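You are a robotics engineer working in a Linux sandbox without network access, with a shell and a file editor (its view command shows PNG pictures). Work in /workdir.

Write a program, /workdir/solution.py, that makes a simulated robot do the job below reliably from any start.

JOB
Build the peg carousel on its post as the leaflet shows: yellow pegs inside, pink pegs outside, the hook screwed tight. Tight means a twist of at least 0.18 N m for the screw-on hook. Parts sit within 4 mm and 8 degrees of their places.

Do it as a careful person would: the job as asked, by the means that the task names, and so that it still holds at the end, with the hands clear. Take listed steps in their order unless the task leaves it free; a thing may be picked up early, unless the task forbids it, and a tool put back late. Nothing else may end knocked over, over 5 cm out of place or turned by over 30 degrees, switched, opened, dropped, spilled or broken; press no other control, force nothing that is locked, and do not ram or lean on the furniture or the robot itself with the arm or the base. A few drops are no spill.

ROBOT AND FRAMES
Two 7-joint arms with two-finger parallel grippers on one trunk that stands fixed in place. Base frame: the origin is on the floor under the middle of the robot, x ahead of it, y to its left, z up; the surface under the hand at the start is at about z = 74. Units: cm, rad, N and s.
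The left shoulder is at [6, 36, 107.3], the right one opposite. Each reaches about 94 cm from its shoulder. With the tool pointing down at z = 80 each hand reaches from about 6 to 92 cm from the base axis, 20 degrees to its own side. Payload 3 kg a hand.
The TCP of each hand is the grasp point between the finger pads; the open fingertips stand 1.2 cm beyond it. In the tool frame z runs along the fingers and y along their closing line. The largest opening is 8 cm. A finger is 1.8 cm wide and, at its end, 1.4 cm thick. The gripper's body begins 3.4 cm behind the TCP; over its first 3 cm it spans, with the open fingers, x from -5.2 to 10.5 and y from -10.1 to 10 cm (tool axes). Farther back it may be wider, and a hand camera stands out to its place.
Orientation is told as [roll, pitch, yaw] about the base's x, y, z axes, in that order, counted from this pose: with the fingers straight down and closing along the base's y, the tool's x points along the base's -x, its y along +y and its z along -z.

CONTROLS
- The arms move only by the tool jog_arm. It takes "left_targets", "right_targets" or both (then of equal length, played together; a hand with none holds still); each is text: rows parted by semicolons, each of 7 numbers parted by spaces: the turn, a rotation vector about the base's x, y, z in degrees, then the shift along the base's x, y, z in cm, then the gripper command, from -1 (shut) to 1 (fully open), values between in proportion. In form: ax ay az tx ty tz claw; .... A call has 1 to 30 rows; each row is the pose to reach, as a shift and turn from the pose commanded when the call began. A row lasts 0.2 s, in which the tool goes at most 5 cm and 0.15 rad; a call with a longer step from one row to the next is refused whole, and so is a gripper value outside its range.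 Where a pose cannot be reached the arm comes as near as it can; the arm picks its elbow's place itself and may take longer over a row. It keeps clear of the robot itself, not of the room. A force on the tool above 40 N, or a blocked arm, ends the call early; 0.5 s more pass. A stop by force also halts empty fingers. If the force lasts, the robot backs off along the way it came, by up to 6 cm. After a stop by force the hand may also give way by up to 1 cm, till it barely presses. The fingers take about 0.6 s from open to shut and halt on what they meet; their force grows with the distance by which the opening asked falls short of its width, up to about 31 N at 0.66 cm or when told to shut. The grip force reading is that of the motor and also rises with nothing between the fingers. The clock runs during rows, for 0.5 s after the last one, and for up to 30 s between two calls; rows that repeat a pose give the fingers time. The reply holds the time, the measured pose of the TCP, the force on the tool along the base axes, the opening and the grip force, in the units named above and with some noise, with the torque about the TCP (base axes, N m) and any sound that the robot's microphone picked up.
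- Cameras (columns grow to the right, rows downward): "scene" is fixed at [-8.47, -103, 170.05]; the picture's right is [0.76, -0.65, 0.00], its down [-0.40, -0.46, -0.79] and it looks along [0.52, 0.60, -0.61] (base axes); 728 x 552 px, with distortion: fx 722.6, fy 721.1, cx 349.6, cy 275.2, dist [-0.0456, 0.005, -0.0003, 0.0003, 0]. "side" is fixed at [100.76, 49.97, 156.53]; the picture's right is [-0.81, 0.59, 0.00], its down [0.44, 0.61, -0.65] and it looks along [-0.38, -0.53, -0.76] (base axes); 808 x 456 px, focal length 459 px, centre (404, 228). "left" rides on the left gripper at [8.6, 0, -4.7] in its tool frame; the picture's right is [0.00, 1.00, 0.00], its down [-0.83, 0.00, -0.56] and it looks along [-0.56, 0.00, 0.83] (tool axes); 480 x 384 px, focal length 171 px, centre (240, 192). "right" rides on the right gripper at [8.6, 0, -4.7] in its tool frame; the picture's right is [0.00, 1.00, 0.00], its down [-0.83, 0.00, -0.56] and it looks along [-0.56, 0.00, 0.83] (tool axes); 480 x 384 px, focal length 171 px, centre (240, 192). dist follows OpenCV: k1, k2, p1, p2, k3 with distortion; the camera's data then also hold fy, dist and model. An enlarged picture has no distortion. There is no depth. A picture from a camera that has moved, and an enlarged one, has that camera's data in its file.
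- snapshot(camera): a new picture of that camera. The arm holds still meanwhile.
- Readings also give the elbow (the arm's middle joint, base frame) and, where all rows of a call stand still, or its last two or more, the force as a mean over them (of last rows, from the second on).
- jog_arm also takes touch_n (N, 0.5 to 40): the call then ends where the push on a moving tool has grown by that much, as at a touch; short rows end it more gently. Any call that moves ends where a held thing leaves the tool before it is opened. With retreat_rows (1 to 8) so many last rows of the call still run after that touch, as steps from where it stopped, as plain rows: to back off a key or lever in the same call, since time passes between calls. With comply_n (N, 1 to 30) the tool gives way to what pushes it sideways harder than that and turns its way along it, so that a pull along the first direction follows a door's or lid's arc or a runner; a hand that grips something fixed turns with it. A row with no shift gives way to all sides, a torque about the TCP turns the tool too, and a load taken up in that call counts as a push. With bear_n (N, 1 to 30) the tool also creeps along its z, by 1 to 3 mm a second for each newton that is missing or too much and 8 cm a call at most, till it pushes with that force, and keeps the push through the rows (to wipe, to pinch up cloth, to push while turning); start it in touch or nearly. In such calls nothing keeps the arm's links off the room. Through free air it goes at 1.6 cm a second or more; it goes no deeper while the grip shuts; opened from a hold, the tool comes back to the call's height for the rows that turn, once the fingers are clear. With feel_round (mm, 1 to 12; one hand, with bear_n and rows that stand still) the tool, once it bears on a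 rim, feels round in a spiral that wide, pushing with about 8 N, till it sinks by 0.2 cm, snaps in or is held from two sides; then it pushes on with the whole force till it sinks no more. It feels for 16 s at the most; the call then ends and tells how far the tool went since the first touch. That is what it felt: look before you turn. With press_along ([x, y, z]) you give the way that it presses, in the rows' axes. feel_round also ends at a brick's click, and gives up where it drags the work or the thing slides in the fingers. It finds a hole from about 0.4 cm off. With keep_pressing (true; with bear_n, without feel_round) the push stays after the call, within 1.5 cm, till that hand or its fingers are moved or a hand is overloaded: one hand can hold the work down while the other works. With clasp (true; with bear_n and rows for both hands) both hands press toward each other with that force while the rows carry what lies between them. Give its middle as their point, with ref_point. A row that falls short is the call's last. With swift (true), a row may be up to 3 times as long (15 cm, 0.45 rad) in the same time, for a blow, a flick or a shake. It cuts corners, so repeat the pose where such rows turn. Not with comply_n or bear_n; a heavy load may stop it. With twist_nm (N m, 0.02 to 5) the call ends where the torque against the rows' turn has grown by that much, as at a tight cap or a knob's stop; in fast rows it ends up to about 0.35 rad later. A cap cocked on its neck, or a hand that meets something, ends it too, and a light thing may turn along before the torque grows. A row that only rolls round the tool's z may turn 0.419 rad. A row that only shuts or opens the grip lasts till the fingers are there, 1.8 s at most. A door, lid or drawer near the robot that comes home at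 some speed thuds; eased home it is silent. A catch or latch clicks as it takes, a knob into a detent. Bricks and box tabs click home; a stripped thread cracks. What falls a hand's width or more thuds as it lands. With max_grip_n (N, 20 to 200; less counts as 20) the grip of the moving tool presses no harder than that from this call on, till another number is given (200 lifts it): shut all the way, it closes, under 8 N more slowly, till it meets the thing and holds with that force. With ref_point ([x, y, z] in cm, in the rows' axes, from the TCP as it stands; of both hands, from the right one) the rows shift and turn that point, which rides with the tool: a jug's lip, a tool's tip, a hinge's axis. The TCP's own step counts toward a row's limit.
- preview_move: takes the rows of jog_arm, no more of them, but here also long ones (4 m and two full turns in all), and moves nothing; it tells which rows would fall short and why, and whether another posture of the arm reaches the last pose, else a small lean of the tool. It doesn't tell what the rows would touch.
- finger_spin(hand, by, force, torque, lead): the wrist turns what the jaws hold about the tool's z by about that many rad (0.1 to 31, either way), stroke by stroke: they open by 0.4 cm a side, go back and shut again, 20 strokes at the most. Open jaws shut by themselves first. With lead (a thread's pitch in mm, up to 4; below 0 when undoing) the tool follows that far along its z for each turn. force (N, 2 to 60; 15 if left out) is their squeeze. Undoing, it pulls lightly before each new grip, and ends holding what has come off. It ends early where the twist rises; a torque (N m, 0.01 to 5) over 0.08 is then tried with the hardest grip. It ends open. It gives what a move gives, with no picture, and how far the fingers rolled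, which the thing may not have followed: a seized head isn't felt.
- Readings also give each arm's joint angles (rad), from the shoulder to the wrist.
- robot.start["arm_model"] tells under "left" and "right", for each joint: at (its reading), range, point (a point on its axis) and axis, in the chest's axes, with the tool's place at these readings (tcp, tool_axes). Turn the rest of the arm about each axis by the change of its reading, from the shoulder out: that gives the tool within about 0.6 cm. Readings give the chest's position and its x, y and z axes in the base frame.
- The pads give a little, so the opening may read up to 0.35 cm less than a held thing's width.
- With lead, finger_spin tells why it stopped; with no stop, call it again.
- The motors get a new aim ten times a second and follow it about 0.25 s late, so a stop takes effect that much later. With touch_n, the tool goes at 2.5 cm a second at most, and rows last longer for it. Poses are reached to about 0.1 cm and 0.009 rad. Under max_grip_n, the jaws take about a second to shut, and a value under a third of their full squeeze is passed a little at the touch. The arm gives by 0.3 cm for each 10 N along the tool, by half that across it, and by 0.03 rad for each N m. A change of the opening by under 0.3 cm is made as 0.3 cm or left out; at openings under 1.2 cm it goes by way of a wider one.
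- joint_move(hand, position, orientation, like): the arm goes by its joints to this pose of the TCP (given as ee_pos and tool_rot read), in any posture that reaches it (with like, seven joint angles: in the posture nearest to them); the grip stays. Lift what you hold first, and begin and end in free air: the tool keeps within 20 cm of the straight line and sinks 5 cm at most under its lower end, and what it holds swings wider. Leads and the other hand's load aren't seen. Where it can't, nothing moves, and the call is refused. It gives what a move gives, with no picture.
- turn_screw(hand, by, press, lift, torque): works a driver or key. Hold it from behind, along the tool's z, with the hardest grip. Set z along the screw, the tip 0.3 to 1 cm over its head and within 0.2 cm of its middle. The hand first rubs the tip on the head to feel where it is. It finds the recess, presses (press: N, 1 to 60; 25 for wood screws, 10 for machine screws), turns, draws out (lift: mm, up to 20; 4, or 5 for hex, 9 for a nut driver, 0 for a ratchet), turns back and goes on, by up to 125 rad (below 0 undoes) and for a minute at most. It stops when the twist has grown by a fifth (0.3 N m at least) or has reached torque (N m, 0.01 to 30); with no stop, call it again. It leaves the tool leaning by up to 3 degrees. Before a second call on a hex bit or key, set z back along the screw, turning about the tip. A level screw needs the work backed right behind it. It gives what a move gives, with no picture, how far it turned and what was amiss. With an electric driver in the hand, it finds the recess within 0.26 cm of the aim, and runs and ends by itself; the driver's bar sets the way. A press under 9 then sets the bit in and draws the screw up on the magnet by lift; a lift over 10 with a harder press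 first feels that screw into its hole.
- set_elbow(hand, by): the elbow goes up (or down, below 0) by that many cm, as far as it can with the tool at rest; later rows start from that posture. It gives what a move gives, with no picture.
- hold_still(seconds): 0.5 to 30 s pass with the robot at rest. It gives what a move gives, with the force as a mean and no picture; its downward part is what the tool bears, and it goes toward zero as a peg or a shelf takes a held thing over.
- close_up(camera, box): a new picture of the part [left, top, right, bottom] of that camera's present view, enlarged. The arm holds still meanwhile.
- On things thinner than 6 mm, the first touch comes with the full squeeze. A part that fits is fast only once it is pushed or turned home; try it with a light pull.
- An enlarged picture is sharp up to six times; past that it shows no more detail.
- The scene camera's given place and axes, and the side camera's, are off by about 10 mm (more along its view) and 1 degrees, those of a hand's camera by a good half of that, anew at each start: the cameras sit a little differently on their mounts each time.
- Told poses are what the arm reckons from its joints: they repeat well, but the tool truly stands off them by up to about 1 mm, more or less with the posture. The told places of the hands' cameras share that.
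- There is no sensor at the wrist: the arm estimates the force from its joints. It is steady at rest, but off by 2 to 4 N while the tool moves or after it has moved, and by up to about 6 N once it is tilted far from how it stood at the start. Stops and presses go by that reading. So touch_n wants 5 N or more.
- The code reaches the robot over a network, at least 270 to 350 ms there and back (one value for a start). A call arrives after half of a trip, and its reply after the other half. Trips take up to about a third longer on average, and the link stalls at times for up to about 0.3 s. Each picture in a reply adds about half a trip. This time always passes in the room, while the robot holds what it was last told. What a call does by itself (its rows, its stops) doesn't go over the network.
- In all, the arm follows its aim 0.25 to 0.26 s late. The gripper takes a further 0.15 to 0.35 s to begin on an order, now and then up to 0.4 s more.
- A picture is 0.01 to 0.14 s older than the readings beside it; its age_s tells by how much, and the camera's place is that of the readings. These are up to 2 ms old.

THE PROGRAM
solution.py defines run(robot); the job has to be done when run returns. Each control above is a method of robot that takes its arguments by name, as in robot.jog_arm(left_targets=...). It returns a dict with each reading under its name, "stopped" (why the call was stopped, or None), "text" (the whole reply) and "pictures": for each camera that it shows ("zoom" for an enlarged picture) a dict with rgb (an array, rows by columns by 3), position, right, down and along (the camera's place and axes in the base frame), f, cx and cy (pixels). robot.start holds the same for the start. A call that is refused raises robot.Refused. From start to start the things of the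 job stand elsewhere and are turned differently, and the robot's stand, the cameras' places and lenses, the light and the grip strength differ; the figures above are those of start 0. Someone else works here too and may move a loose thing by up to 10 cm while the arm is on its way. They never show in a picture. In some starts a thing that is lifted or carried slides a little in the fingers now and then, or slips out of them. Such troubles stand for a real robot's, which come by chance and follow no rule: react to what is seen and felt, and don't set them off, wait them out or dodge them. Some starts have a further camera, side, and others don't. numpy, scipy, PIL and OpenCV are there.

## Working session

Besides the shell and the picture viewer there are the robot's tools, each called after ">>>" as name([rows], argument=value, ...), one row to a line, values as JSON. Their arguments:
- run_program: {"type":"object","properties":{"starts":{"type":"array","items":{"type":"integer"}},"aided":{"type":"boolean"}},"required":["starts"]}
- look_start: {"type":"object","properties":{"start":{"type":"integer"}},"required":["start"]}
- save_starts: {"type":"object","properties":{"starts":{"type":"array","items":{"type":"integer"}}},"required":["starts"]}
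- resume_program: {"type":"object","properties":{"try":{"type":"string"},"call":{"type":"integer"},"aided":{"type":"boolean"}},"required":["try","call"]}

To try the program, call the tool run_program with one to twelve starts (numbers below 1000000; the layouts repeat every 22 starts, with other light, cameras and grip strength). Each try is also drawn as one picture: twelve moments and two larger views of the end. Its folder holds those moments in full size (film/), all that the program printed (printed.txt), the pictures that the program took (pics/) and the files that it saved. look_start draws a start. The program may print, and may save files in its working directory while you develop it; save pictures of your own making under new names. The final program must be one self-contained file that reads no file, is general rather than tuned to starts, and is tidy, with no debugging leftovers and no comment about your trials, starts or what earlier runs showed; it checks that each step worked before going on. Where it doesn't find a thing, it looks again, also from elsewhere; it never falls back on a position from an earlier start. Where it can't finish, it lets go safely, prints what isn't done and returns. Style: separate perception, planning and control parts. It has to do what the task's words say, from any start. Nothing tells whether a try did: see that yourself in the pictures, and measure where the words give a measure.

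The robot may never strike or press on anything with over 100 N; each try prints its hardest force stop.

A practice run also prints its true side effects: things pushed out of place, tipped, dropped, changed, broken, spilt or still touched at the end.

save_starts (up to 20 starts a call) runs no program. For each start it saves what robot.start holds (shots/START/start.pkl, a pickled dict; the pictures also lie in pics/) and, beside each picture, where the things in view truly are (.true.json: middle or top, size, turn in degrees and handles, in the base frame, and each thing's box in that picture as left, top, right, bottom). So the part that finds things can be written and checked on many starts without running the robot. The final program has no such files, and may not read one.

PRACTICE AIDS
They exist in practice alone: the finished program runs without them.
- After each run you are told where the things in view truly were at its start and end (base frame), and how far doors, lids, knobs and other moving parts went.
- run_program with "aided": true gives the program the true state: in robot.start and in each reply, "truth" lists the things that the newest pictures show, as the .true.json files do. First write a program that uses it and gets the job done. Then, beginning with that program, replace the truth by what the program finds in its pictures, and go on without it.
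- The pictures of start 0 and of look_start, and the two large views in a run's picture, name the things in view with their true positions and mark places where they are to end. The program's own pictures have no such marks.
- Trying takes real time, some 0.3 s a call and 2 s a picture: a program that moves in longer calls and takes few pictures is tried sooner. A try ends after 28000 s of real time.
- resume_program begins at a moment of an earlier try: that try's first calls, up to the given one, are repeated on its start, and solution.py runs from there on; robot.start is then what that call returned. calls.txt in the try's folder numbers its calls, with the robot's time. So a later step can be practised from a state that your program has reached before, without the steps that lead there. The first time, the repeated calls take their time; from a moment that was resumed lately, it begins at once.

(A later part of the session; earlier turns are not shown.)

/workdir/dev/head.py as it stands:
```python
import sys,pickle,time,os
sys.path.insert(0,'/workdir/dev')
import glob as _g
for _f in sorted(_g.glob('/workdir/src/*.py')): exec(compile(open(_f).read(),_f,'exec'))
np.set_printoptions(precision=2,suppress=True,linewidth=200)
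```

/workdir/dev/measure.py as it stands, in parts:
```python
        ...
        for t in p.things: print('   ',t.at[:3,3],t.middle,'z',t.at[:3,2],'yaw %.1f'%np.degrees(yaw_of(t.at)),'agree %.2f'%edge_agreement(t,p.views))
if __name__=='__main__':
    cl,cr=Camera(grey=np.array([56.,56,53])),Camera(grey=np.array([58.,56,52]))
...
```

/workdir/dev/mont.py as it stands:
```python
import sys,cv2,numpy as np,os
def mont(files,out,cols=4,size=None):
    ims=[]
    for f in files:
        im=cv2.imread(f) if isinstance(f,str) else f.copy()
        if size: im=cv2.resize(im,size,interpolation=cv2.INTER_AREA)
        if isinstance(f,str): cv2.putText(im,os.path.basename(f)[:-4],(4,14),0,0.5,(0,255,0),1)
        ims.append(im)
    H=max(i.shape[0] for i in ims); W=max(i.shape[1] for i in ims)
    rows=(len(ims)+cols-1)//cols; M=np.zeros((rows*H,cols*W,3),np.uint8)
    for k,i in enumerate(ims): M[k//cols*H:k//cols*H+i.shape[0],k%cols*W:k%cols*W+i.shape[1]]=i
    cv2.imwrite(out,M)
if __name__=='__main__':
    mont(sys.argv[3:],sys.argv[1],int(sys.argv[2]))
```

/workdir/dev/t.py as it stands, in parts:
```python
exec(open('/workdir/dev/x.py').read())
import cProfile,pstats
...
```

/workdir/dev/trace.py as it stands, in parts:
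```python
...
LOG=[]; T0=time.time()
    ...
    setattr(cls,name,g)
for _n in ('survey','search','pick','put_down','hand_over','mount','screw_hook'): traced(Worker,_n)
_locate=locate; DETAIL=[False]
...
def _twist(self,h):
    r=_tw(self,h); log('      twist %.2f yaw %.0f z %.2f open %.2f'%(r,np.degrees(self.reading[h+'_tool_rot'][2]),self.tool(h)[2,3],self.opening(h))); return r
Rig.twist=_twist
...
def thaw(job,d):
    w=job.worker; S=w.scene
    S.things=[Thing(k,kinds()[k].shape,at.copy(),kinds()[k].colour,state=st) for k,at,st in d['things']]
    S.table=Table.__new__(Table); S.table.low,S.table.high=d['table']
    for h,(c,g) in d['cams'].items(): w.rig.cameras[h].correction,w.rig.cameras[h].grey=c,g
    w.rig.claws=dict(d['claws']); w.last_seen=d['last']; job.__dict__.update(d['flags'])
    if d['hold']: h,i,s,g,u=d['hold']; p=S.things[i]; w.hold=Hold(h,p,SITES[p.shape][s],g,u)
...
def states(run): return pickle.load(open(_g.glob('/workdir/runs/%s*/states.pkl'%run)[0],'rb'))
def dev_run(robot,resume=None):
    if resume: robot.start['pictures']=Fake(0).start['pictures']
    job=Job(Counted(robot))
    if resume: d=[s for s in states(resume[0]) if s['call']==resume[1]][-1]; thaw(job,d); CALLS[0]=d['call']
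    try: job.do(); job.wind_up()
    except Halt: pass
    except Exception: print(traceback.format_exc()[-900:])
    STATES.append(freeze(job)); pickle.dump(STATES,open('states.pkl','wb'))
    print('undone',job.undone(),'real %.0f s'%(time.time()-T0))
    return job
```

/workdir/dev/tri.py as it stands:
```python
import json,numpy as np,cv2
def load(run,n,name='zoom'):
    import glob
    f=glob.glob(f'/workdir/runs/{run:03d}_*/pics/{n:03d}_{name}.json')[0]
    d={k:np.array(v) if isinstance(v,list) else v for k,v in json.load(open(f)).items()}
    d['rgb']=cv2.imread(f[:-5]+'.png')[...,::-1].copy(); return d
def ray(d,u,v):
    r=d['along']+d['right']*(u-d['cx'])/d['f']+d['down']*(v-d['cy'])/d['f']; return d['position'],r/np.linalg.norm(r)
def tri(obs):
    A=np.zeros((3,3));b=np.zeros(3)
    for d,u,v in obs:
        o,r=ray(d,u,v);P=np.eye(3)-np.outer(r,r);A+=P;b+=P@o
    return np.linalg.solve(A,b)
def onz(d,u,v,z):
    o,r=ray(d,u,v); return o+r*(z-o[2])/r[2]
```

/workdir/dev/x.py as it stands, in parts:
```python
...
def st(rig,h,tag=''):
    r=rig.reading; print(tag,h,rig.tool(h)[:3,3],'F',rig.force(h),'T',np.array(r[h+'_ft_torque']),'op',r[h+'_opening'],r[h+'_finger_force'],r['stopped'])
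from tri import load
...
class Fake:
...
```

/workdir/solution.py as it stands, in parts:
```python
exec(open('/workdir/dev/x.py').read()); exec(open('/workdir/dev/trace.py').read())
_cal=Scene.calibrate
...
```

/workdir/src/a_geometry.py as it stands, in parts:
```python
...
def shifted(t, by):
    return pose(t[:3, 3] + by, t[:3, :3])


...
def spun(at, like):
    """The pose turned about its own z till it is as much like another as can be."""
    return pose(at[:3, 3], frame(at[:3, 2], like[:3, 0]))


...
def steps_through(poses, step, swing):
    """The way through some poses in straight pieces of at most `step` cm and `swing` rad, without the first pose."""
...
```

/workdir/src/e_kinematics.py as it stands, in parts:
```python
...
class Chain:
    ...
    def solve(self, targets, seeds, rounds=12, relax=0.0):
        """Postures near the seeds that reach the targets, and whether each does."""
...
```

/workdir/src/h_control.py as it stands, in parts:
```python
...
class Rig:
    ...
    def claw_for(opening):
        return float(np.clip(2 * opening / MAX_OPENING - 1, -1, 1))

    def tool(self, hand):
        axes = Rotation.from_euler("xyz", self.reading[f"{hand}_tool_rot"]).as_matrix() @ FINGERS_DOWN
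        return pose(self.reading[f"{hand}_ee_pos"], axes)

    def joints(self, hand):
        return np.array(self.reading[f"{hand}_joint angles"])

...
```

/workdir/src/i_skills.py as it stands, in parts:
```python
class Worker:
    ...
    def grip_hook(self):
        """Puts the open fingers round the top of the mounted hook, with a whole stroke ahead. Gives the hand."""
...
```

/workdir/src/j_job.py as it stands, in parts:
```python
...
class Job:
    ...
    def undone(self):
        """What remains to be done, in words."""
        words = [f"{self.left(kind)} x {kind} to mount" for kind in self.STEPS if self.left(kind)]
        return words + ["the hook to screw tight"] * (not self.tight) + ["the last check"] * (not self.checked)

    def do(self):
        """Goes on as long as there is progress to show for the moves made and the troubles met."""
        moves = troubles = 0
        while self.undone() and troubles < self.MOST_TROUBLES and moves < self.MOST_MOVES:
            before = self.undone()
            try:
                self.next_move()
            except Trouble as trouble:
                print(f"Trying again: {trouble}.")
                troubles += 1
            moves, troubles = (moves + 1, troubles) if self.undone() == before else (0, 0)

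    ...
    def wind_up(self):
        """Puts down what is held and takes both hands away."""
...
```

>>> run_program(starts=[0,1])

```text
start 0: the program ran to its end; ended at 69 s after 37 calls; force stops 0; side effects: none; picture: runs/021_start0/film.png
truly, at the start (base frame, cm): carousel hub middle [46.0, 14.9, 77.7], turned -71.0 degrees; carousel arm middle [58.8, -22.2, 75.4], turned 120.0 degrees; carousel arm middle [50.6, -37.9, 75.4], turned -92.0 degrees; carousel arm middle [75.6, -19.2, 75.4], turned -79.0 degrees; carousel arm middle [85.7, -52.7, 75.4], turned -55.0 degrees; carousel arm middle [71.7, -38.9, 75.4], turned 104.0 degrees; carousel arm middle [46.5, -11.7, 75.4], turned -175.0 degrees; swivel peg middle [50.8, 3.7, 74.8], turned -8.0 degrees; swivel peg middle [56.1, 5.1, 74.8], turned -170.0 degrees; swivel peg middle [63.2, -2.2, 74.8], turned 109.0 degrees; swivel peg middle [57.2, -6.6, 74.8], turned -180.0 degrees; swivel peg middle [79.9, -4.8, 74.8], turned 101.0 degrees; swivel peg middle [82.0, -15.6, 74.8], turned 140.0 degrees; swivel peg middle [74.5, -4.4, 74.9], turned 5.0 degrees; swivel peg middle [79.8, 25.9, 74.8], turned 148.0 degrees; swivel peg middle [69.8, -16.2, 74.9], turned -33.0 degrees
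truly, at the end (base frame, cm): carousel hub middle [46.0, 14.9, 77.7], turned -71.0 degrees; carousel arm middle [58.8, -22.2, 75.4], turned 120.0 degrees; carousel arm middle [50.6, -37.9, 75.4], turned -92.0 degrees; carousel arm middle [75.6, -19.2, 75.4], turned -79.0 degrees; carousel arm middle [85.7, -52.7, 75.4], turned -55.0 degrees; carousel arm middle [71.7, -38.9, 75.4], turned 104.0 degrees; carousel arm middle [46.5, -11.7, 75.4], turned -175.0 degrees; swivel peg middle [50.8, 3.7, 74.8], turned -8.0 degrees; swivel peg middle [56.1, 5.1, 74.8], turned -170.0 degrees; swivel peg middle [63.2, -2.2, 74.8], turned 109.0 degrees; swivel peg middle [57.2, -6.6, 74.8], turned -180.0 degrees; swivel peg middle [79.9, -4.8, 74.8], turned 101.0 degrees; swivel peg middle [82.0, -15.6, 74.8], turned 140.0 degrees; swivel peg middle [74.5, -4.4, 74.9], turned 5.0 degrees; swivel peg middle [79.8, 25.9, 74.8], turned 148.0 degrees; swivel peg middle [69.8, -16.2, 74.9], turned -33.0 degrees
undone ['1 x hub to mount', '6 x arm to mount', '1 x hook to mount', '6 x yellow peg to mount', '6 x pink peg to mount', 'the hook to screw tight', 'the last check'] real 86 s
0 miss [] err med 0.11 max 0.15 worst agree 0.60 rack post ([62.9, -15.0], np.float64(-179.9)) 0s

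start 1: the program ran to its end; ended at 64 s after 36 calls; force stops 0; side effects: none; picture: runs/021_start1/film.png
truly, at the start (base frame, cm): carousel hub middle [55.3, 15.9, 77.7], turned -175.0 degrees; carousel arm middle [64.0, -35.8, 75.4], turned 29.0 degrees; carousel arm middle [79.0, -15.2, 75.4], turned 89.0 degrees; carousel arm middle [93.0, -48.4, 75.4], turned -2.0 degrees; carousel arm middle [81.4, -30.9, 75.4], turned -132.0 degrees; carousel arm middle [88.9, -5.5, 75.4], turned 92.0 degrees; carousel arm middle [49.3, -7.2, 75.4], turned -81.0 degrees; swivel peg middle [55.3, 23.9, 74.8], turned 123.0 degrees; swivel peg middle [64.8, 3.3, 74.9], turned -52.0 degrees; swivel peg middle [70.8, 31.8, 74.8], turned 90.0 degrees; swivel peg middle [67.1, -4.5, 75.4], turned 140.0 degrees; swivel peg middle [91.4, 15.1, 74.8], turned -128.0 degrees; swivel peg middle [81.9, -2.0, 74.8], turned -77.0 degrees; swivel peg middle [67.4, 29.1, 74.8], turned -122.0 degrees; swivel peg middle [76.0, 1.5, 74.8], turned 62.0 degrees; swivel peg middle [59.1, -7.0, 74.8], turned 144.0 degrees
truly, at the end (base frame, cm): carousel hub middle [55.3, 15.9, 77.7], turned -175.0 degrees; carousel arm middle [64.0, -35.8, 75.4], turned 29.0 degrees; carousel arm middle [79.0, -15.2, 75.4], turned 89.0 degrees; carousel arm middle [93.0, -48.4, 75.4], turned -2.0 degrees; carousel arm middle [81.4, -30.9, 75.4], turned -132.0 degrees; carousel arm middle [88.9, -5.5, 75.4], turned 92.0 degrees; carousel arm middle [49.3, -7.2, 75.4], turned -81.0 degrees; swivel peg middle [55.3, 23.9, 74.8], turned 123.0 degrees; swivel peg middle [64.8, 3.3, 74.9], turned -52.0 degrees; swivel peg middle [70.8, 31.8, 74.8], turned 90.0 degrees; swivel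 peg middle [67.1, -4.5, 75.4], turned 140.0 degrees; swivel peg middle [91.4, 15.1, 74.8], turned -128.0 degrees; swivel peg middle [81.9, -2.0, 74.8], turned -77.0 degrees; swivel peg middle [67.4, 29.1, 74.8], turned -122.0 degrees; swivel peg middle [76.0, 1.5, 74.8], turned 62.0 degrees; swivel peg middle [59.1, -7.0, 74.8], turned 144.0 degrees
undone ['1 x hub to mount', '6 x arm to mount', '1 x hook to mount', '6 x yellow peg to mount', '6 x pink peg to mount', 'the hook to screw tight', 'the last check'] real 92 s
1 miss [('hook', 1)] err med 0.10 max 0.29 worst agree 0.70 rack post ([68.0, -10.0], np.float64(179.9)) 0s
```

```bash
cd /workdir; mkdir -p backup; cp -r src backup/src_a
cat > dev/plansim.py <<'EOF'
# offline dry run of the planning: things teleport, no pictures
exec(open('/workdir/dev/x.py').read()); exec(open('/workdir/dev/trace.py').read())
os.chdir('/tmp')
VERB='-v' in sys.argv
def log(*a):
    LOG.append(' '.join(str(x) for x in a))
    if VERB: print(*a)
Job.next_move=_nm
class SimRig(Rig):
    def put(s,h,T,q=None):
        ch=s.chains[h]; q,ok=ch.solve(T,s.joints(h) if q is None else q)
        s.reading[h+'_ee_pos']=T[:3,3]; s.reading[h+'_tool_rot']=Rotation.from_matrix(T[:3,:3]@FINGERS_DOWN).as_euler('xyz'); s.reading[h+'_joint angles']=q[0]; return ok[0]
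    def can_glide(s,h,p): return True
    def glide(s,h,*ts,**k):
        ok=True
        for t in steps_through([s.tool(h),*ts],4,.2):
            ok=s.put(h,t); s.reading['t']+=.2
        s.reading['t']+=1
        if not ok: log('   glide out of reach',h,ts[-1][:3,3])
        if s.claws[h]>-1: s.reading[h+'_opening']=(s.claws[h]+1)*4
        return True
    def set_opening(s,h,o): s.claws[h]=s.claw_for(o); s.reading[h+'_opening']=o
    def shut(s,h): s.claws[h]=-1; s.reading[h+'_opening']=s.width-.1; return s.width-.1
    def view(s,*a): return None
    def jog(s,*a,**k): pass
    def call(s,*a,**k): pass
def dry(n):
    LOG.clear(); job=Job(Fake(n)); d=pickle.load(open(f'/workdir/data/state_{n}.pkl','rb')); thaw(job,d); w=job.worker; w.rig.__class__=SimRig; w.rig.reading=dict(d['reading']); w.rig.reading['stopped']=None
    w.look_at=lambda *a:None; w.scene.see_in_hand=lambda *a:True; w.scene.refit=lambda *a:True; w.scene.review=lambda *a:None; w.search=lambda:None; w.stroke=lambda *a,**k:None
    op,oh=w.pick,w.hand_over
    def pick(p): w.rig.width=p.hold.site.width; op(p)
    def ho(o,at): w.rig.width=o.site.width; oh(o,at)
    def screw(): h=w.grip_hook(); w.rig.glide(h,shifted(w.rig.tool(h),Z*6)); w.scene.the('hook').at[2,3]-=.8
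    def cm(h,part,goal): part.state='mounted'; part.at=spun(goal,part.at) if part.shape.rolls else goal
    w.pick,w.hand_over,w.screw_hook,w.check_mounted=pick,ho,screw,cm
    job.MOST_TROUBLES=3; job.MOST_MOVES=45; t0=time.time()
    import io,contextlib; o=io.StringIO()
    with contextlib.redirect_stdout(sys.stdout if VERB else o): job.do(); job.wind_up()
    c=lambda k:sum(' %s '%k in l for l in LOG)
    print(n,'undone',job.undone()[:3],'picks',c('pick'),'downs',c('put_down'),'overs',c('hand_over'),'unreach',c('glide'),'real %.0f'%(time.time()-t0),sorted(set(o.getvalue().replace('Trying again: ','').split('\n'))-{''}),flush=True)
    return job
if __name__=='__main__':
    for n in [int(a) for a in sys.argv[1:] if a.isdigit()]: job=dry(n)
EOF
timeout 550 python3 dev/plansim.py 0 -v 2>&1 | cut -c1-150 | tail -n 100
```

```text
#0 t68 r3 pick right arm site(4, 0, 0.6) [ 59.59 -23.69  75.52] tilt15 open3.8 cost0.53
#0 t76 r3 put_down right arm site(4, 0, 0.6) [ 65.53 -48.44  75.62] tilt15 open4.1 cost0.05
#0 t85 r6 pick right yellow peg site(0, 0, -2.75) [57.18 -5.86 75.35] tilt0 open3.4 cost0.03
#0 t94 r6 put_down right yellow peg site(0, 0, -2.75) [49.96 27.72 75.41] tilt1 open3.0 cost0.93
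#0 t103 r9 pick right arm site(4, 0, 0.6) [ 48.21 -11.49  75.35] tilt0 open4.5 cost0.07
#0 t113 r9 put_down right arm site(4, 0, 0.6) [ 50.03 -58.45  75.48] tilt1 open4.1 cost0.04
#0 t122 r12 pick right arm site(5.5, 0, 0.6) [ 75.53 -19.01  75.35] tilt0 open3.8 cost0.17
#0 t130 r12 put_down right arm site(5.5, 0, 0.6) [ 66.55 -66.47  75.45] tilt1 open4.1 cost0.06
#0 t139 r15 pick right pink peg site(0, 0, -0.65) [ 70.54 -13.52  75.52] tilt15 open2.8 cost0.82
#0 t148 r15 put_down right pink peg site(0, 0, -0.65) [ 64.39 -37.02  75.88] tilt15 open3.6 cost0.04
#0 t156 r18 pick right pink peg site(0, 0, -0.65) [73.87 -7.07 75.35] tilt0 open4.0 cost0.13
#0 t164 r19 put_down right pink peg site(0, 0, -0.65) [ 55.67 -68.34  75.68] tilt6 open3.6 cost0.03
#0 t174 r21 pick right yellow peg site(0, 0, -2.75) [80.58 -4.63 75.52] tilt15 open3.4 cost0.25
#0 t184 r22 put_down right yellow peg site(0, 0, -2.75) [45.93 36.15 75.64] tilt15 open3.0 cost0.72
#0 t193 r24 pick right yellow peg site(0, 0, -2.75) [ 82.41 -15.05  75.52] tilt15 open3.4 cost0.28
#0 t203 r25 put_down right yellow peg site(0, 0, -2.75) [ 50.94 -73.86  75.7 ] tilt16 open3.0 cost0.09
#0 t213 r28 pick left yellow peg site(0, 0, -3.45) [63.11 -2.18 75.52] tilt15 open8.0 cost0.57
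#0 t228 r29 put_down left yellow peg site(0, 0, -3.45) [67.93 35.56 75.49] tilt3 open8.0 cost0.03
#0 t236 r32 pick left yellow peg site(0, 0, -4.3) [56.2   4.36 75.52] tilt15 open2.9 cost0.90
#0 t244 r32 put_down left yellow peg site(0, 0, -4.3) [56.31 40.17 75.63] tilt15 open2.5 cost0.02
#0 t252 r36 pick left pink peg site(0, 0, -3.45) [67.07  5.44 75.56] tilt45 open8.0 cost2.09
#0 t261 r36 put_down left pink peg site(0, 0, -3.45) [62.68 45.76 75.61] tilt8 open8.0 cost0.02
#0 t270 r38 pick right hub site(0, 0, 6.5) [45.96 15.01 81.04] tilt0 open3.4 cost0.05
#0 t286 r39 mount on post [ 62.95 -14.96  89.59] tilt0 cost0.01
#0 t294 r40 pick right arm site(4, 0, 0.6) [ 72.08 -40.58  75.35] tilt0 open4.5 cost0.04
#0 t302 r40 mount on hub [62.94 -7.46 86.89] tilt0 cost0.14
#0 t313 r42 pick right arm site(5.5, 0, 0.6) [ 50.49 -37.66  75.35] tilt0 open4.5 cost0.14
#0 t322 r42 mount on hub [ 62.96 -23.97  86.9 ] tilt1 cost0.03
#0 t331 r43 pick right arm site(4, 0, 0.6) [ 65.54 -48.46  75.35] tilt0 open4.5 cost0.03
#0 t339 r43 mount on hub [ 69.44 -11.2   86.79] tilt0 cost0.13
#0 t349 r45 pick right arm site(5.5, 0, 0.6) [ 48.54 -58.46  75.35] tilt0 open4.5 cost0.14
#0 t359 r45 mount on hub [ 55.16 -19.48  86.79] tilt0 cost0.02
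#0 t368 r47 pick right arm site(5.5, 0, 0.6) [ 66.54 -66.46  75.35] tilt0 open4.5 cost0.16
#0 t378 r47 mount on hub [ 70.75 -19.45  86.79] tilt0 cost0.06
#0 t388 r48 pick right arm site(5.5, 0, 0.6) [ 85.46 -52.57  75.52] tilt15 open4.5 cost0.87
#0 t397 r49 mount on hub [ 55.14 -10.49  87.08] tilt15 cost0.55
Trying again: no hook can be gripped.
Trying again: no hook can be gripped.
Trying again: no hook can be gripped.
0 undone ['1 x hook to mount', '6 x yellow peg to mount', '6 x pink peg to mount'] picks 18 downs 11 overs 0 unreach 0 real 49 []
```

```bash
cd /workdir; ls; wc -l src/*.py dev/*.py
```

```text
backup
data
dev
pics
runs
shots
solution.py
src
start0
   284 src/a_geometry.py
    85 src/b_shapes.py
   369 src/c_fit.py
   314 src/d_find.py
   165 src/e_kinematics.py
   130 src/f_room.py
   494 src/g_plan.py
   121 src/h_control.py
   327 src/i_skills.py
   108 src/j_job.py
     5 dev/head.py
    49 dev/lib0.py
    24 dev/m2.py
    26 dev/m3.py
    99 dev/measure.py
    14 dev/mont.py
    43 dev/plansim.py
    11 dev/t.py
    73 dev/trace.py
    15 dev/tri.py
    69 dev/x.py
  2825 total
```

```bash
cd /workdir; cat src/a_geometry.py src/b_shapes.py
```

```text
import itertools
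from dataclasses import dataclass, field
from functools import cached_property, lru_cache

import cv2
import numpy as np
from scipy.linalg import block_diag
from scipy.optimize import least_squares
from scipy.spatial import cKDTree
from scipy.spatial.transform import Rotation

# ======================================================================================================================
# Geometry: poses are 4 x 4 matrices in the base frame; lengths are in cm and angles in rad.
# ======================================================================================================================

X, Y, Z = np.eye(3)
FINGERS_DOWN = np.diag([-1.0, 1.0, -1.0])
HANDS = ("left", "right")
OTHER = {"left": "right", "right": "left"}


def unit(v):
    v = np.asarray(v, float)
    return v / (np.linalg.norm(v, axis=-1, keepdims=True) + 1e-12)


def rot(vector):
    return Rotation.from_rotvec(vector).as_matrix()


def rotvec(matrix):
    return Rotation.from_matrix(matrix).as_rotvec()


def pose(position=(0, 0, 0), axes=None):
    out = np.eye(4)
    out[:3, 3] = position
    if axes is not None:
        out[:3, :3] = axes
    return out


def turn(vector):
    return pose(axes=rot(vector))


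def inverse(t):
    return pose(-t[:3, 3] @ t[:3, :3], t[:3, :3].T)


def apply(t, points):
    return np.asarray(points, float) @ t[:3, :3].T + t[:3, 3]


def shifted(t, by):
    return pose(t[:3, 3] + by, t[:3, :3])


def frame(z, x_hint):
    """Axes with the given z, and with x as near to the hint as can be."""
    z = unit(z)
    y = unit(np.cross(z, x_hint))
    return np.column_stack([np.cross(y, z), y, z])


def spun(at, like):
    """The pose turned about its own z till it is as much like another as can be."""
    return pose(at[:3, 3], frame(at[:3, 2], like[:3, 0]))


def heading(angle):
    return np.array([np.cos(angle), np.sin(angle), 0.0])


def yaw_of(t):
    return np.arctan2(t[1, 0], t[0, 0])


def downward(position, yaw=0.0, pitch=0.0):
    """A tool pose with the fingers down; a pitch above 0 lifts the camera's side."""
    return pose(position, rot(Z * yaw) @ rot(Y * pitch) @ FINGERS_DOWN)


def angle_between(a, b):
    return np.arccos(np.clip(unit(a) @ unit(b), -1, 1))


def gap(a, b):
    """Distance and angle between two poses."""
    return np.linalg.norm(a[:3, 3] - b[:3, 3]), np.linalg.norm(rotvec(a[:3, :3] @ b[:3, :3].T))


def steps_through(poses, step, swing):
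    """The way through some poses in straight pieces of at most `step` cm and `swing` rad, without the first pose."""
    path = []
    for a, b in zip(poses, poses[1:]):
        far, angle = gap(a, b)
        count = int(max(1, np.ceil(far / step), np.ceil(angle / swing)))
        path += [blend(a, b, (k + 1) / count) for k in range(count)]


def evenly(path, start, step, swing):
    """Those poses of a close-set path that lie just under `step` cm or `swing` rad apart, and its last."""
    kept = [start]
    for before, at in zip(path, path[1:]):
        far, angle = gap(kept[-1], at)
        if far > step or angle > swing:
            kept.append(before)
    return [*kept[1:], path[-1]]


def blend(a, b, share):
    axes = rot(share * rotvec(b[:3, :3] @ a[:3, :3].T)) @ a[:3, :3]
    return pose(a[:3, 3] + share * (b[:3, 3] - a[:3, 3]), axes)


def all_round(count, share=1.0):
    return np.arange(count) * 2 * np.pi * share / count


def polygon(sides):
    angles = all_round(sides)
    return np.column_stack([np.cos(angles), np.sin(angles)])


def pieces(length, spacing):
    """Fractions that mark the middles of equal pieces of a line."""
    count = max(1, int(round(length / spacing)))
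    return (np.arange(count) + 0.5) / count


def thinned(points, spacing):
    return points[np.unique(np.round(points / spacing), axis=0, return_index=True)[1]]


def spread_out(points, count):
    """Some of the points, each as far from those before it as can be."""
    distance, chosen = np.linalg.norm(points - points.mean(0), axis=1), []
    for k in range(count):
        chosen.append(points[distance.argmax()])
        distance = np.minimum(distance if k else np.inf, np.linalg.norm(points - chosen[-1], axis=1))
    return np.array(chosen)


class Solid:
    """A convex body: one outline, scaled at each level (z, scale in x, scale in y), and then put at a pose."""

    def __init__(self, outline, levels, at=None):
        at = np.eye(4) if at is None else at
        self.rings = apply(at, [[(x * sx, y * sy, z) for x, y in outline] for z, sx, sy in levels])
        across = np.roll(self.rings, -1, axis=1) - self.rings
        self.sides = unit(np.cross(across[:-1] + across[1:], self.rings[1:] - self.rings[:-1]))
        self.axis = at[:3, 2]
        self.smooth = len(outline) > 6
        normals = np.vstack([self.sides.reshape(-1, 3), -self.axis, self.axis])
        corners = np.vstack([self.rings[:-1].reshape(-1, 3), self.rings[0, 0], self.rings[-1, 0]])
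        self.planes = np.column_stack([normals, -(normals * corners).sum(1)])

    def edges(self):
        """Each edge as its two ends, the normals of its two faces, and whether it is a crease."""
        levels, count = self.rings.shape[:2]
        for i, j in itertools.product(range(levels), range(count)):
            below = self.sides[i - 1, j] if i else -self.axis
            above = self.sides[i, j] if i < levels - 1 else self.axis
            yield self.rings[i, j], self.rings[i, (j + 1) % count], below, above, below @ above < 0.9
            if i < levels - 1:
                yield self.rings[i, j], self.rings[i + 1, j], self.sides[i, j - 1], above, not self.smooth

    def skin(self, spacing):
        """Points all over the surface."""
        middles = self.rings.mean(axis=1, keepdims=True).repeat(self.rings.shape[1], axis=1)
        rings = [middles[0], *self.rings, middles[-1]]
        points = []
        for low, high in zip(rings, rings[1:]):
            for share in np.linspace(0, 1, 2 + int(np.linalg.norm(high - low, axis=1).max() / spacing)):
                ring = low + share * (high - low)
                across = np.roll(ring, -1, axis=0) - ring
                count = 1 + int(np.linalg.norm(across, axis=1).max() / spacing)
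                points += [ring + across * k / count for k in range(count)]
        return np.vstack(points)


SQUARE = np.array([(1, -1), (1, 1), (-1, 1), (-1, -1)])


def box(xs, ys, zs, at=None):
    half = (xs[1] - xs[0]) / 2, (ys[1] - ys[0]) / 2
    middle = pose((np.mean(xs), np.mean(ys), 0))
    return Solid(SQUARE, [(zs[0], *half), (zs[1], *half)], middle if at is None else at @ middle)


def lathe(profile, sides=24, at=None):
    """A round body from its (z, radius) profile."""
    return Solid(polygon(sides), [(z, r, r) for z, r in profile], at)


def rod(a, b, radius, sides=10):
    a, b = np.asarray(a, float), np.asarray(b, float)
    return lathe([(0, radius), (np.linalg.norm(b - a), radius)], sides, pose(a, frame(b - a, (0.02, 1, 0.01))))


def rim(outline, x, y, z):
    """The edge of a hole in a face that looks up."""
    return np.column_stack([outline + (x, y), np.full(len(outline), z)])


class Shape:
    """A thing as convex solids plus the rims of its holes, with what is needed to find it in a picture."""

    def __init__(self, solids, rims=(), spacing=0.25, soft=(), rolls=False):
        self.solids, self.rims, self.rolls = [*solids, *soft], rims, rolls
        edges = [edge for solid in solids for edge in solid.edges()]
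        edges += [(*edge[:4], False) for solid in soft for edge in solid.edges()
                  if abs(unit(edge[1] - edge[0]) @ solid.axis) > 0.5]
        edges += [(a, b, Z, Z, True) for line in rims for a, b in zip(line, np.roll(line, -1, axis=0))]
        rows = [(a + share * (b - a), unit(b - a), n1, n2, [crease, np.linalg.norm(b - a) / len(shares), 0])
                for a, b, n1, n2, crease in edges
                for shares in [pieces(np.linalg.norm(b - a), spacing)] for share in shares]
        self.points, self.tangents, self.normal1, self.normal2, extra = np.array(rows).transpose(1, 0, 2)
        self.crease, self.length = extra[:, 0] > 0, extra[:, 1]
        self.planes = np.vstack([solid.planes for solid in self.solids])
        self.starts = np.cumsum([0] + [len(solid.planes) for solid in self.solids[:-1]])
        self.corners = np.vstack([solid.rings.reshape(-1, 3) for solid in self.solids])
        self.middle = (self.corners.min(0) + self.corners.max(0)) / 2
        self.radius = np.linalg.norm(self.corners - self.middle, axis=1).max()
        self.spacing = spacing

    @cached_property
    def skin(self):
        """Points spread evenly over the outer surface."""
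        points = np.vstack([solid.skin(self.spacing * 1.2) for solid in self.solids])
        return thinned(points[self.distance(points) > -0.05], self.spacing * 1.2)

    @cached_property
    def rough_skin(self):
        return thinned(self.skin, 0.9)

    @cached_property
    def core(self):
        """A few dozen points a little under the surface, spread as widely as can be."""
        points = np.vstack([solid.skin(self.spacing) for solid in self.solids])
        middles = np.vstack([np.tile(solid.rings.mean((0, 1)), (len(solid.skin(self.spacing)), 1)) for solid in self.solids])
        points = points + np.clip(0.5 * (middles - points), -0.2, 0.2)
        for line in self.rims:
            reach = np.linalg.norm(line - line.mean(0), axis=1).max() + 0.2
            points = points[np.linalg.norm((points - line.mean(0))[:, :2], axis=1) > reach]
        return spread_out(points, 48)

    def distance(self, points):
        """How far points lie outside the shape (a little short near its edges); below 0 inside."""
        return np.maximum.reduceat(points @ self.planes[:, :3].T + self.planes[:, 3], self.starts, axis=1).min(1)

    def hides(self, eye, points, shrink=0.02, beyond=1.0):
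        """Whether the shape cuts the line from the eye to each point (or on, to `beyond` times as far)."""
        rays = points - eye
        to_middle = self.middle - eye
        near = np.linalg.norm(np.cross(unit(rays), to_middle), axis=1) < self.radius + 0.1 - min(shrink, 0)
        out = np.zeros(len(points), bool)
        if near.any():
            start = self.planes[:, :3] @ eye + self.planes[:, 3] + shrink
            slope = rays[near] @ self.planes[:, :3].T
            slope[np.abs(slope) < 1e-9] = 1e-9
            cut = -start / slope
            enter = np.maximum.reduceat(np.where(slope < 0, cut, 0), self.starts, axis=1)
            leave = np.minimum.reduceat(np.where(slope > 0, cut, beyond), self.starts, axis=1)
            out[near] = (np.maximum(enter, 0) < np.minimum(leave, beyond)).any(1)
        return out

    def visible_edges(self, eye):
        """Indices of the edge points seen from the eye, and whether each lies on the contour against the background."""
        sight = eye - self.points
        front1, front2 = (sight * self.normal1).sum(1) > 0, (sight * self.normal2).sum(1) > 0
        index = np.flatnonzero((front1 != front2) | (front1 & front2 & self.crease))
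        index = index[~self.hides(eye, self.points[index])]
        outward = self.outward(index, eye)
        contour = (front1 != front2)[index] & ~self.hides(eye, self.points[index] + 0.06 * outward, 0.0, 9.0)
        return index, outward, contour

    def outward(self, index, eye):
        """Directions across the edges and across the line of sight that point away from the body."""
        across = unit(np.cross(self.tangents[index], self.points[index] - eye))
        away = (across * (self.normal1[index] + self.normal2[index])).sum(1)
        return across * np.where(away < 0, -1, 1)[:, None]


# ======================================================================================================================
# The things of the job, as measured. Each frame has its z up where the thing sits in the finished carousel.
# ======================================================================================================================

ARM_THICKNESS, ARM_WIDTH, ARM_END, ARM_SOCKET_TOP = 1.2, 2.7, 12.5, 2.8
ARM_HOLES = {"yellow": 5.3, "pink": 10.8}
HUB_DECK, HUB_PIN_RADIUS, HUB_PIN_TOP, HUB_SHOULDER, HUB_TOP = 2.9, 3.5, 5.6, 5.7, 7.4
PEG_LENGTH, PEG_HEAD, PEG_HEAD_RADIUS, PEG_SHANK_END = 6.9, 1.3, 1.1, 2.9
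HOOK_RING_MIDDLE, HOOK_RING_RADIUS, HOOK_WIRE, HOOK_CAUGHT, HOOK_PITCH = 5.4, 1.7, 0.42, 6.5, 0.25
POST_PLATE, POST_SHOULDER, SPIGOT_LENGTH = 1.0, 8.6, 2.15
RACK_HALF, RACK_TOP, RACK_PITCH, PEG_IN_RACK = (9.9, 7.2), 6.0, 5.1, 1.8
RACK_HOLES = [(i * RACK_PITCH, j * RACK_PITCH, RACK_TOP) for i in (-1.5, -0.5, 0.5, 1.5) for j in (-1, 0, 1)]
LEAFLET_WIDTH, LEAFLET_HEIGHT, LEAFLET_LEAN = 42.0, 29.7, 0.47

ARM = Shape([box((1.025, ARM_END), (-ARM_WIDTH / 2, ARM_WIDTH / 2), (0, ARM_THICKNESS)),
             box((-1.025, 1.025), (-0.93, 0.93), (0, ARM_SOCKET_TOP))],
            [rim(SQUARE * (0.625, 0.525), 0, 0, ARM_SOCKET_TOP),
             *(rim(polygon(20) * 0.88, x, 0, ARM_THICKNESS) for x in ARM_HOLES.values())])

HUB = Shape([lathe([(0, 1.85), (2.4, 1.85)]), lathe([(2.4, 5.1), (HUB_DECK, 5.1)], 48),
             lathe([(HUB_DECK, 1.2), (HUB_SHOULDER, 1.2)]), lathe([(HUB_SHOULDER, 0.8), (7.1, 0.8), (HUB_TOP, 0.6)]),
             *(Solid(SQUARE, [(HUB_DECK, 0.6, 0.5), (5.33, 0.6, 0.5), (HUB_PIN_TOP, 0.45, 0.35)],
                     turn(Z * k * np.pi / 3) @ pose((HUB_PIN_RADIUS, 0, 0))) for k in range(6))])

PEG = Shape([lathe([(-PEG_HEAD, PEG_HEAD_RADIUS), (-0.2, PEG_HEAD_RADIUS), (0, 0.88)]),
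             lathe([(-PEG_SHANK_END, 0.78), (-PEG_HEAD, 0.78)]),
             Solid(SQUARE, [(-PEG_LENGTH, 0.3, 0.42), (-6.1, 0.59, 0.42), (-PEG_SHANK_END, 0.59, 0.42)])], rolls=True)


def hook_shape():
    bend = np.linspace(-1.39, 3.25, 11)
    path = [(0, 0, 2.4), (0, 0, 3.5),
            *((HOOK_RING_RADIUS * np.cos(a), 0, HOOK_RING_MIDDLE + HOOK_RING_RADIUS * np.sin(a)) for a in bend)]
    return Shape([lathe([(0, 2.9), (0.5, 2.9)], 40), lathe([(0.5, 1.5), (2.2, 1.5), (2.4, 1.3)])],
                 soft=[rod(a, b, HOOK_WIRE) for a, b in zip(path, path[1:])], rolls=True)


HOOK = hook_shape()
PLATE = box((-4, 4), (-4, 4), (0, POST_PLATE))
COLUMN = [lathe([(POST_PLATE, 1.6), (POST_SHOULDER, 1.6)]),
          lathe([(POST_SHOULDER, 0.92), (POST_SHOULDER + SPIGOT_LENGTH - 0.28, 0.92), (POST_SHOULDER + SPIGOT_LENGTH, 0.7)], 6)]
POST = Shape([PLATE, box((-1.2, 1.2), (-6.2, 6.2), (0, 0.22)), *COLUMN])


def rack_shape():
    (a, b), board, floor, wall = RACK_HALF, 0.8, 0.5, 0.6
    return Shape([box((-a, a), (-b, b), (RACK_TOP - board, RACK_TOP)), box((-a, a), (-b, b), (0, floor)),
                  box((-a, wall - a), (-b, b), (floor, RACK_TOP - board)),
                  box((a - wall, a), (-b, b), (floor, RACK_TOP - board))],
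                 [rim(polygon(16) * 0.9, *hole) for hole in RACK_HOLES], 0.4)


RACK = rack_shape()
LEAFLET = Shape([box((0, 0.2), (-LEAFLET_WIDTH / 2, LEAFLET_WIDTH / 2), (0, LEAFLET_HEIGHT), turn(Y * LEAFLET_LEAN))],
                spacing=0.8)

# The gripper, in its tool frame.
FINGER_REACH, FINGER_HALF_WIDTH, MAX_OPENING = 1.2, 0.9, 8.0
CAMERA_MOUNT = pose((8.6, 0, -4.7), frame((-0.56, 0, 0.83), Y))
PALM_SOLIDS = [Solid(SQUARE, [(-12.4, 3.2, 10.3), (-9.0, 3.2, 10.3), (-3.4, 1.9, 10.2)]),
               box((-5.25, -2.0), (-1.6, 1.6), (-8.1, -4.45)),
               lathe([(-25.0, 4.7), (-10.6, 4.7)], 10),
               box((-3.8, 3.8), (-9.7, 0), (-15.6, -11.0))]
CAMERA_SOLIDS = [box((-1.45, 1.45), (-1.45, 1.45), (-3.0, -0.3), CAMERA_MOUNT), rod((3, 0, -9.3), (8.5, 0, -7.2), 0.7, 6)]


def finger_solid(opening, side):
    outline = np.array([(1, 0), (1, 1), (-1, 1), (-1, 0)])
    levels = [(-3.4, 1.08, 2.56), (-2.15, 1.05, 2.56), (FINGER_REACH, FINGER_HALF_WIDTH, 1.42)]
    return Solid(outline, levels, turn(Z * np.pi * (side < 0)) @ pose((0, opening / 2, 0)))


FINGER = Shape([finger_solid(0, 1)])
GRIPPER_BODY = Shape(PALM_SOLIDS + CAMERA_SOLIDS, spacing=0.7)


@lru_cache(None)
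def _gripper_shape(opening, with_camera):
    return Shape([finger_solid(opening, 1), finger_solid(opening, -1), *PALM_SOLIDS, *CAMERA_SOLIDS * with_camera], spacing=0.6)


def gripper_shape(opening, with_camera=True):
    return _gripper_shape(round(float(opening), 1), with_camera)
```

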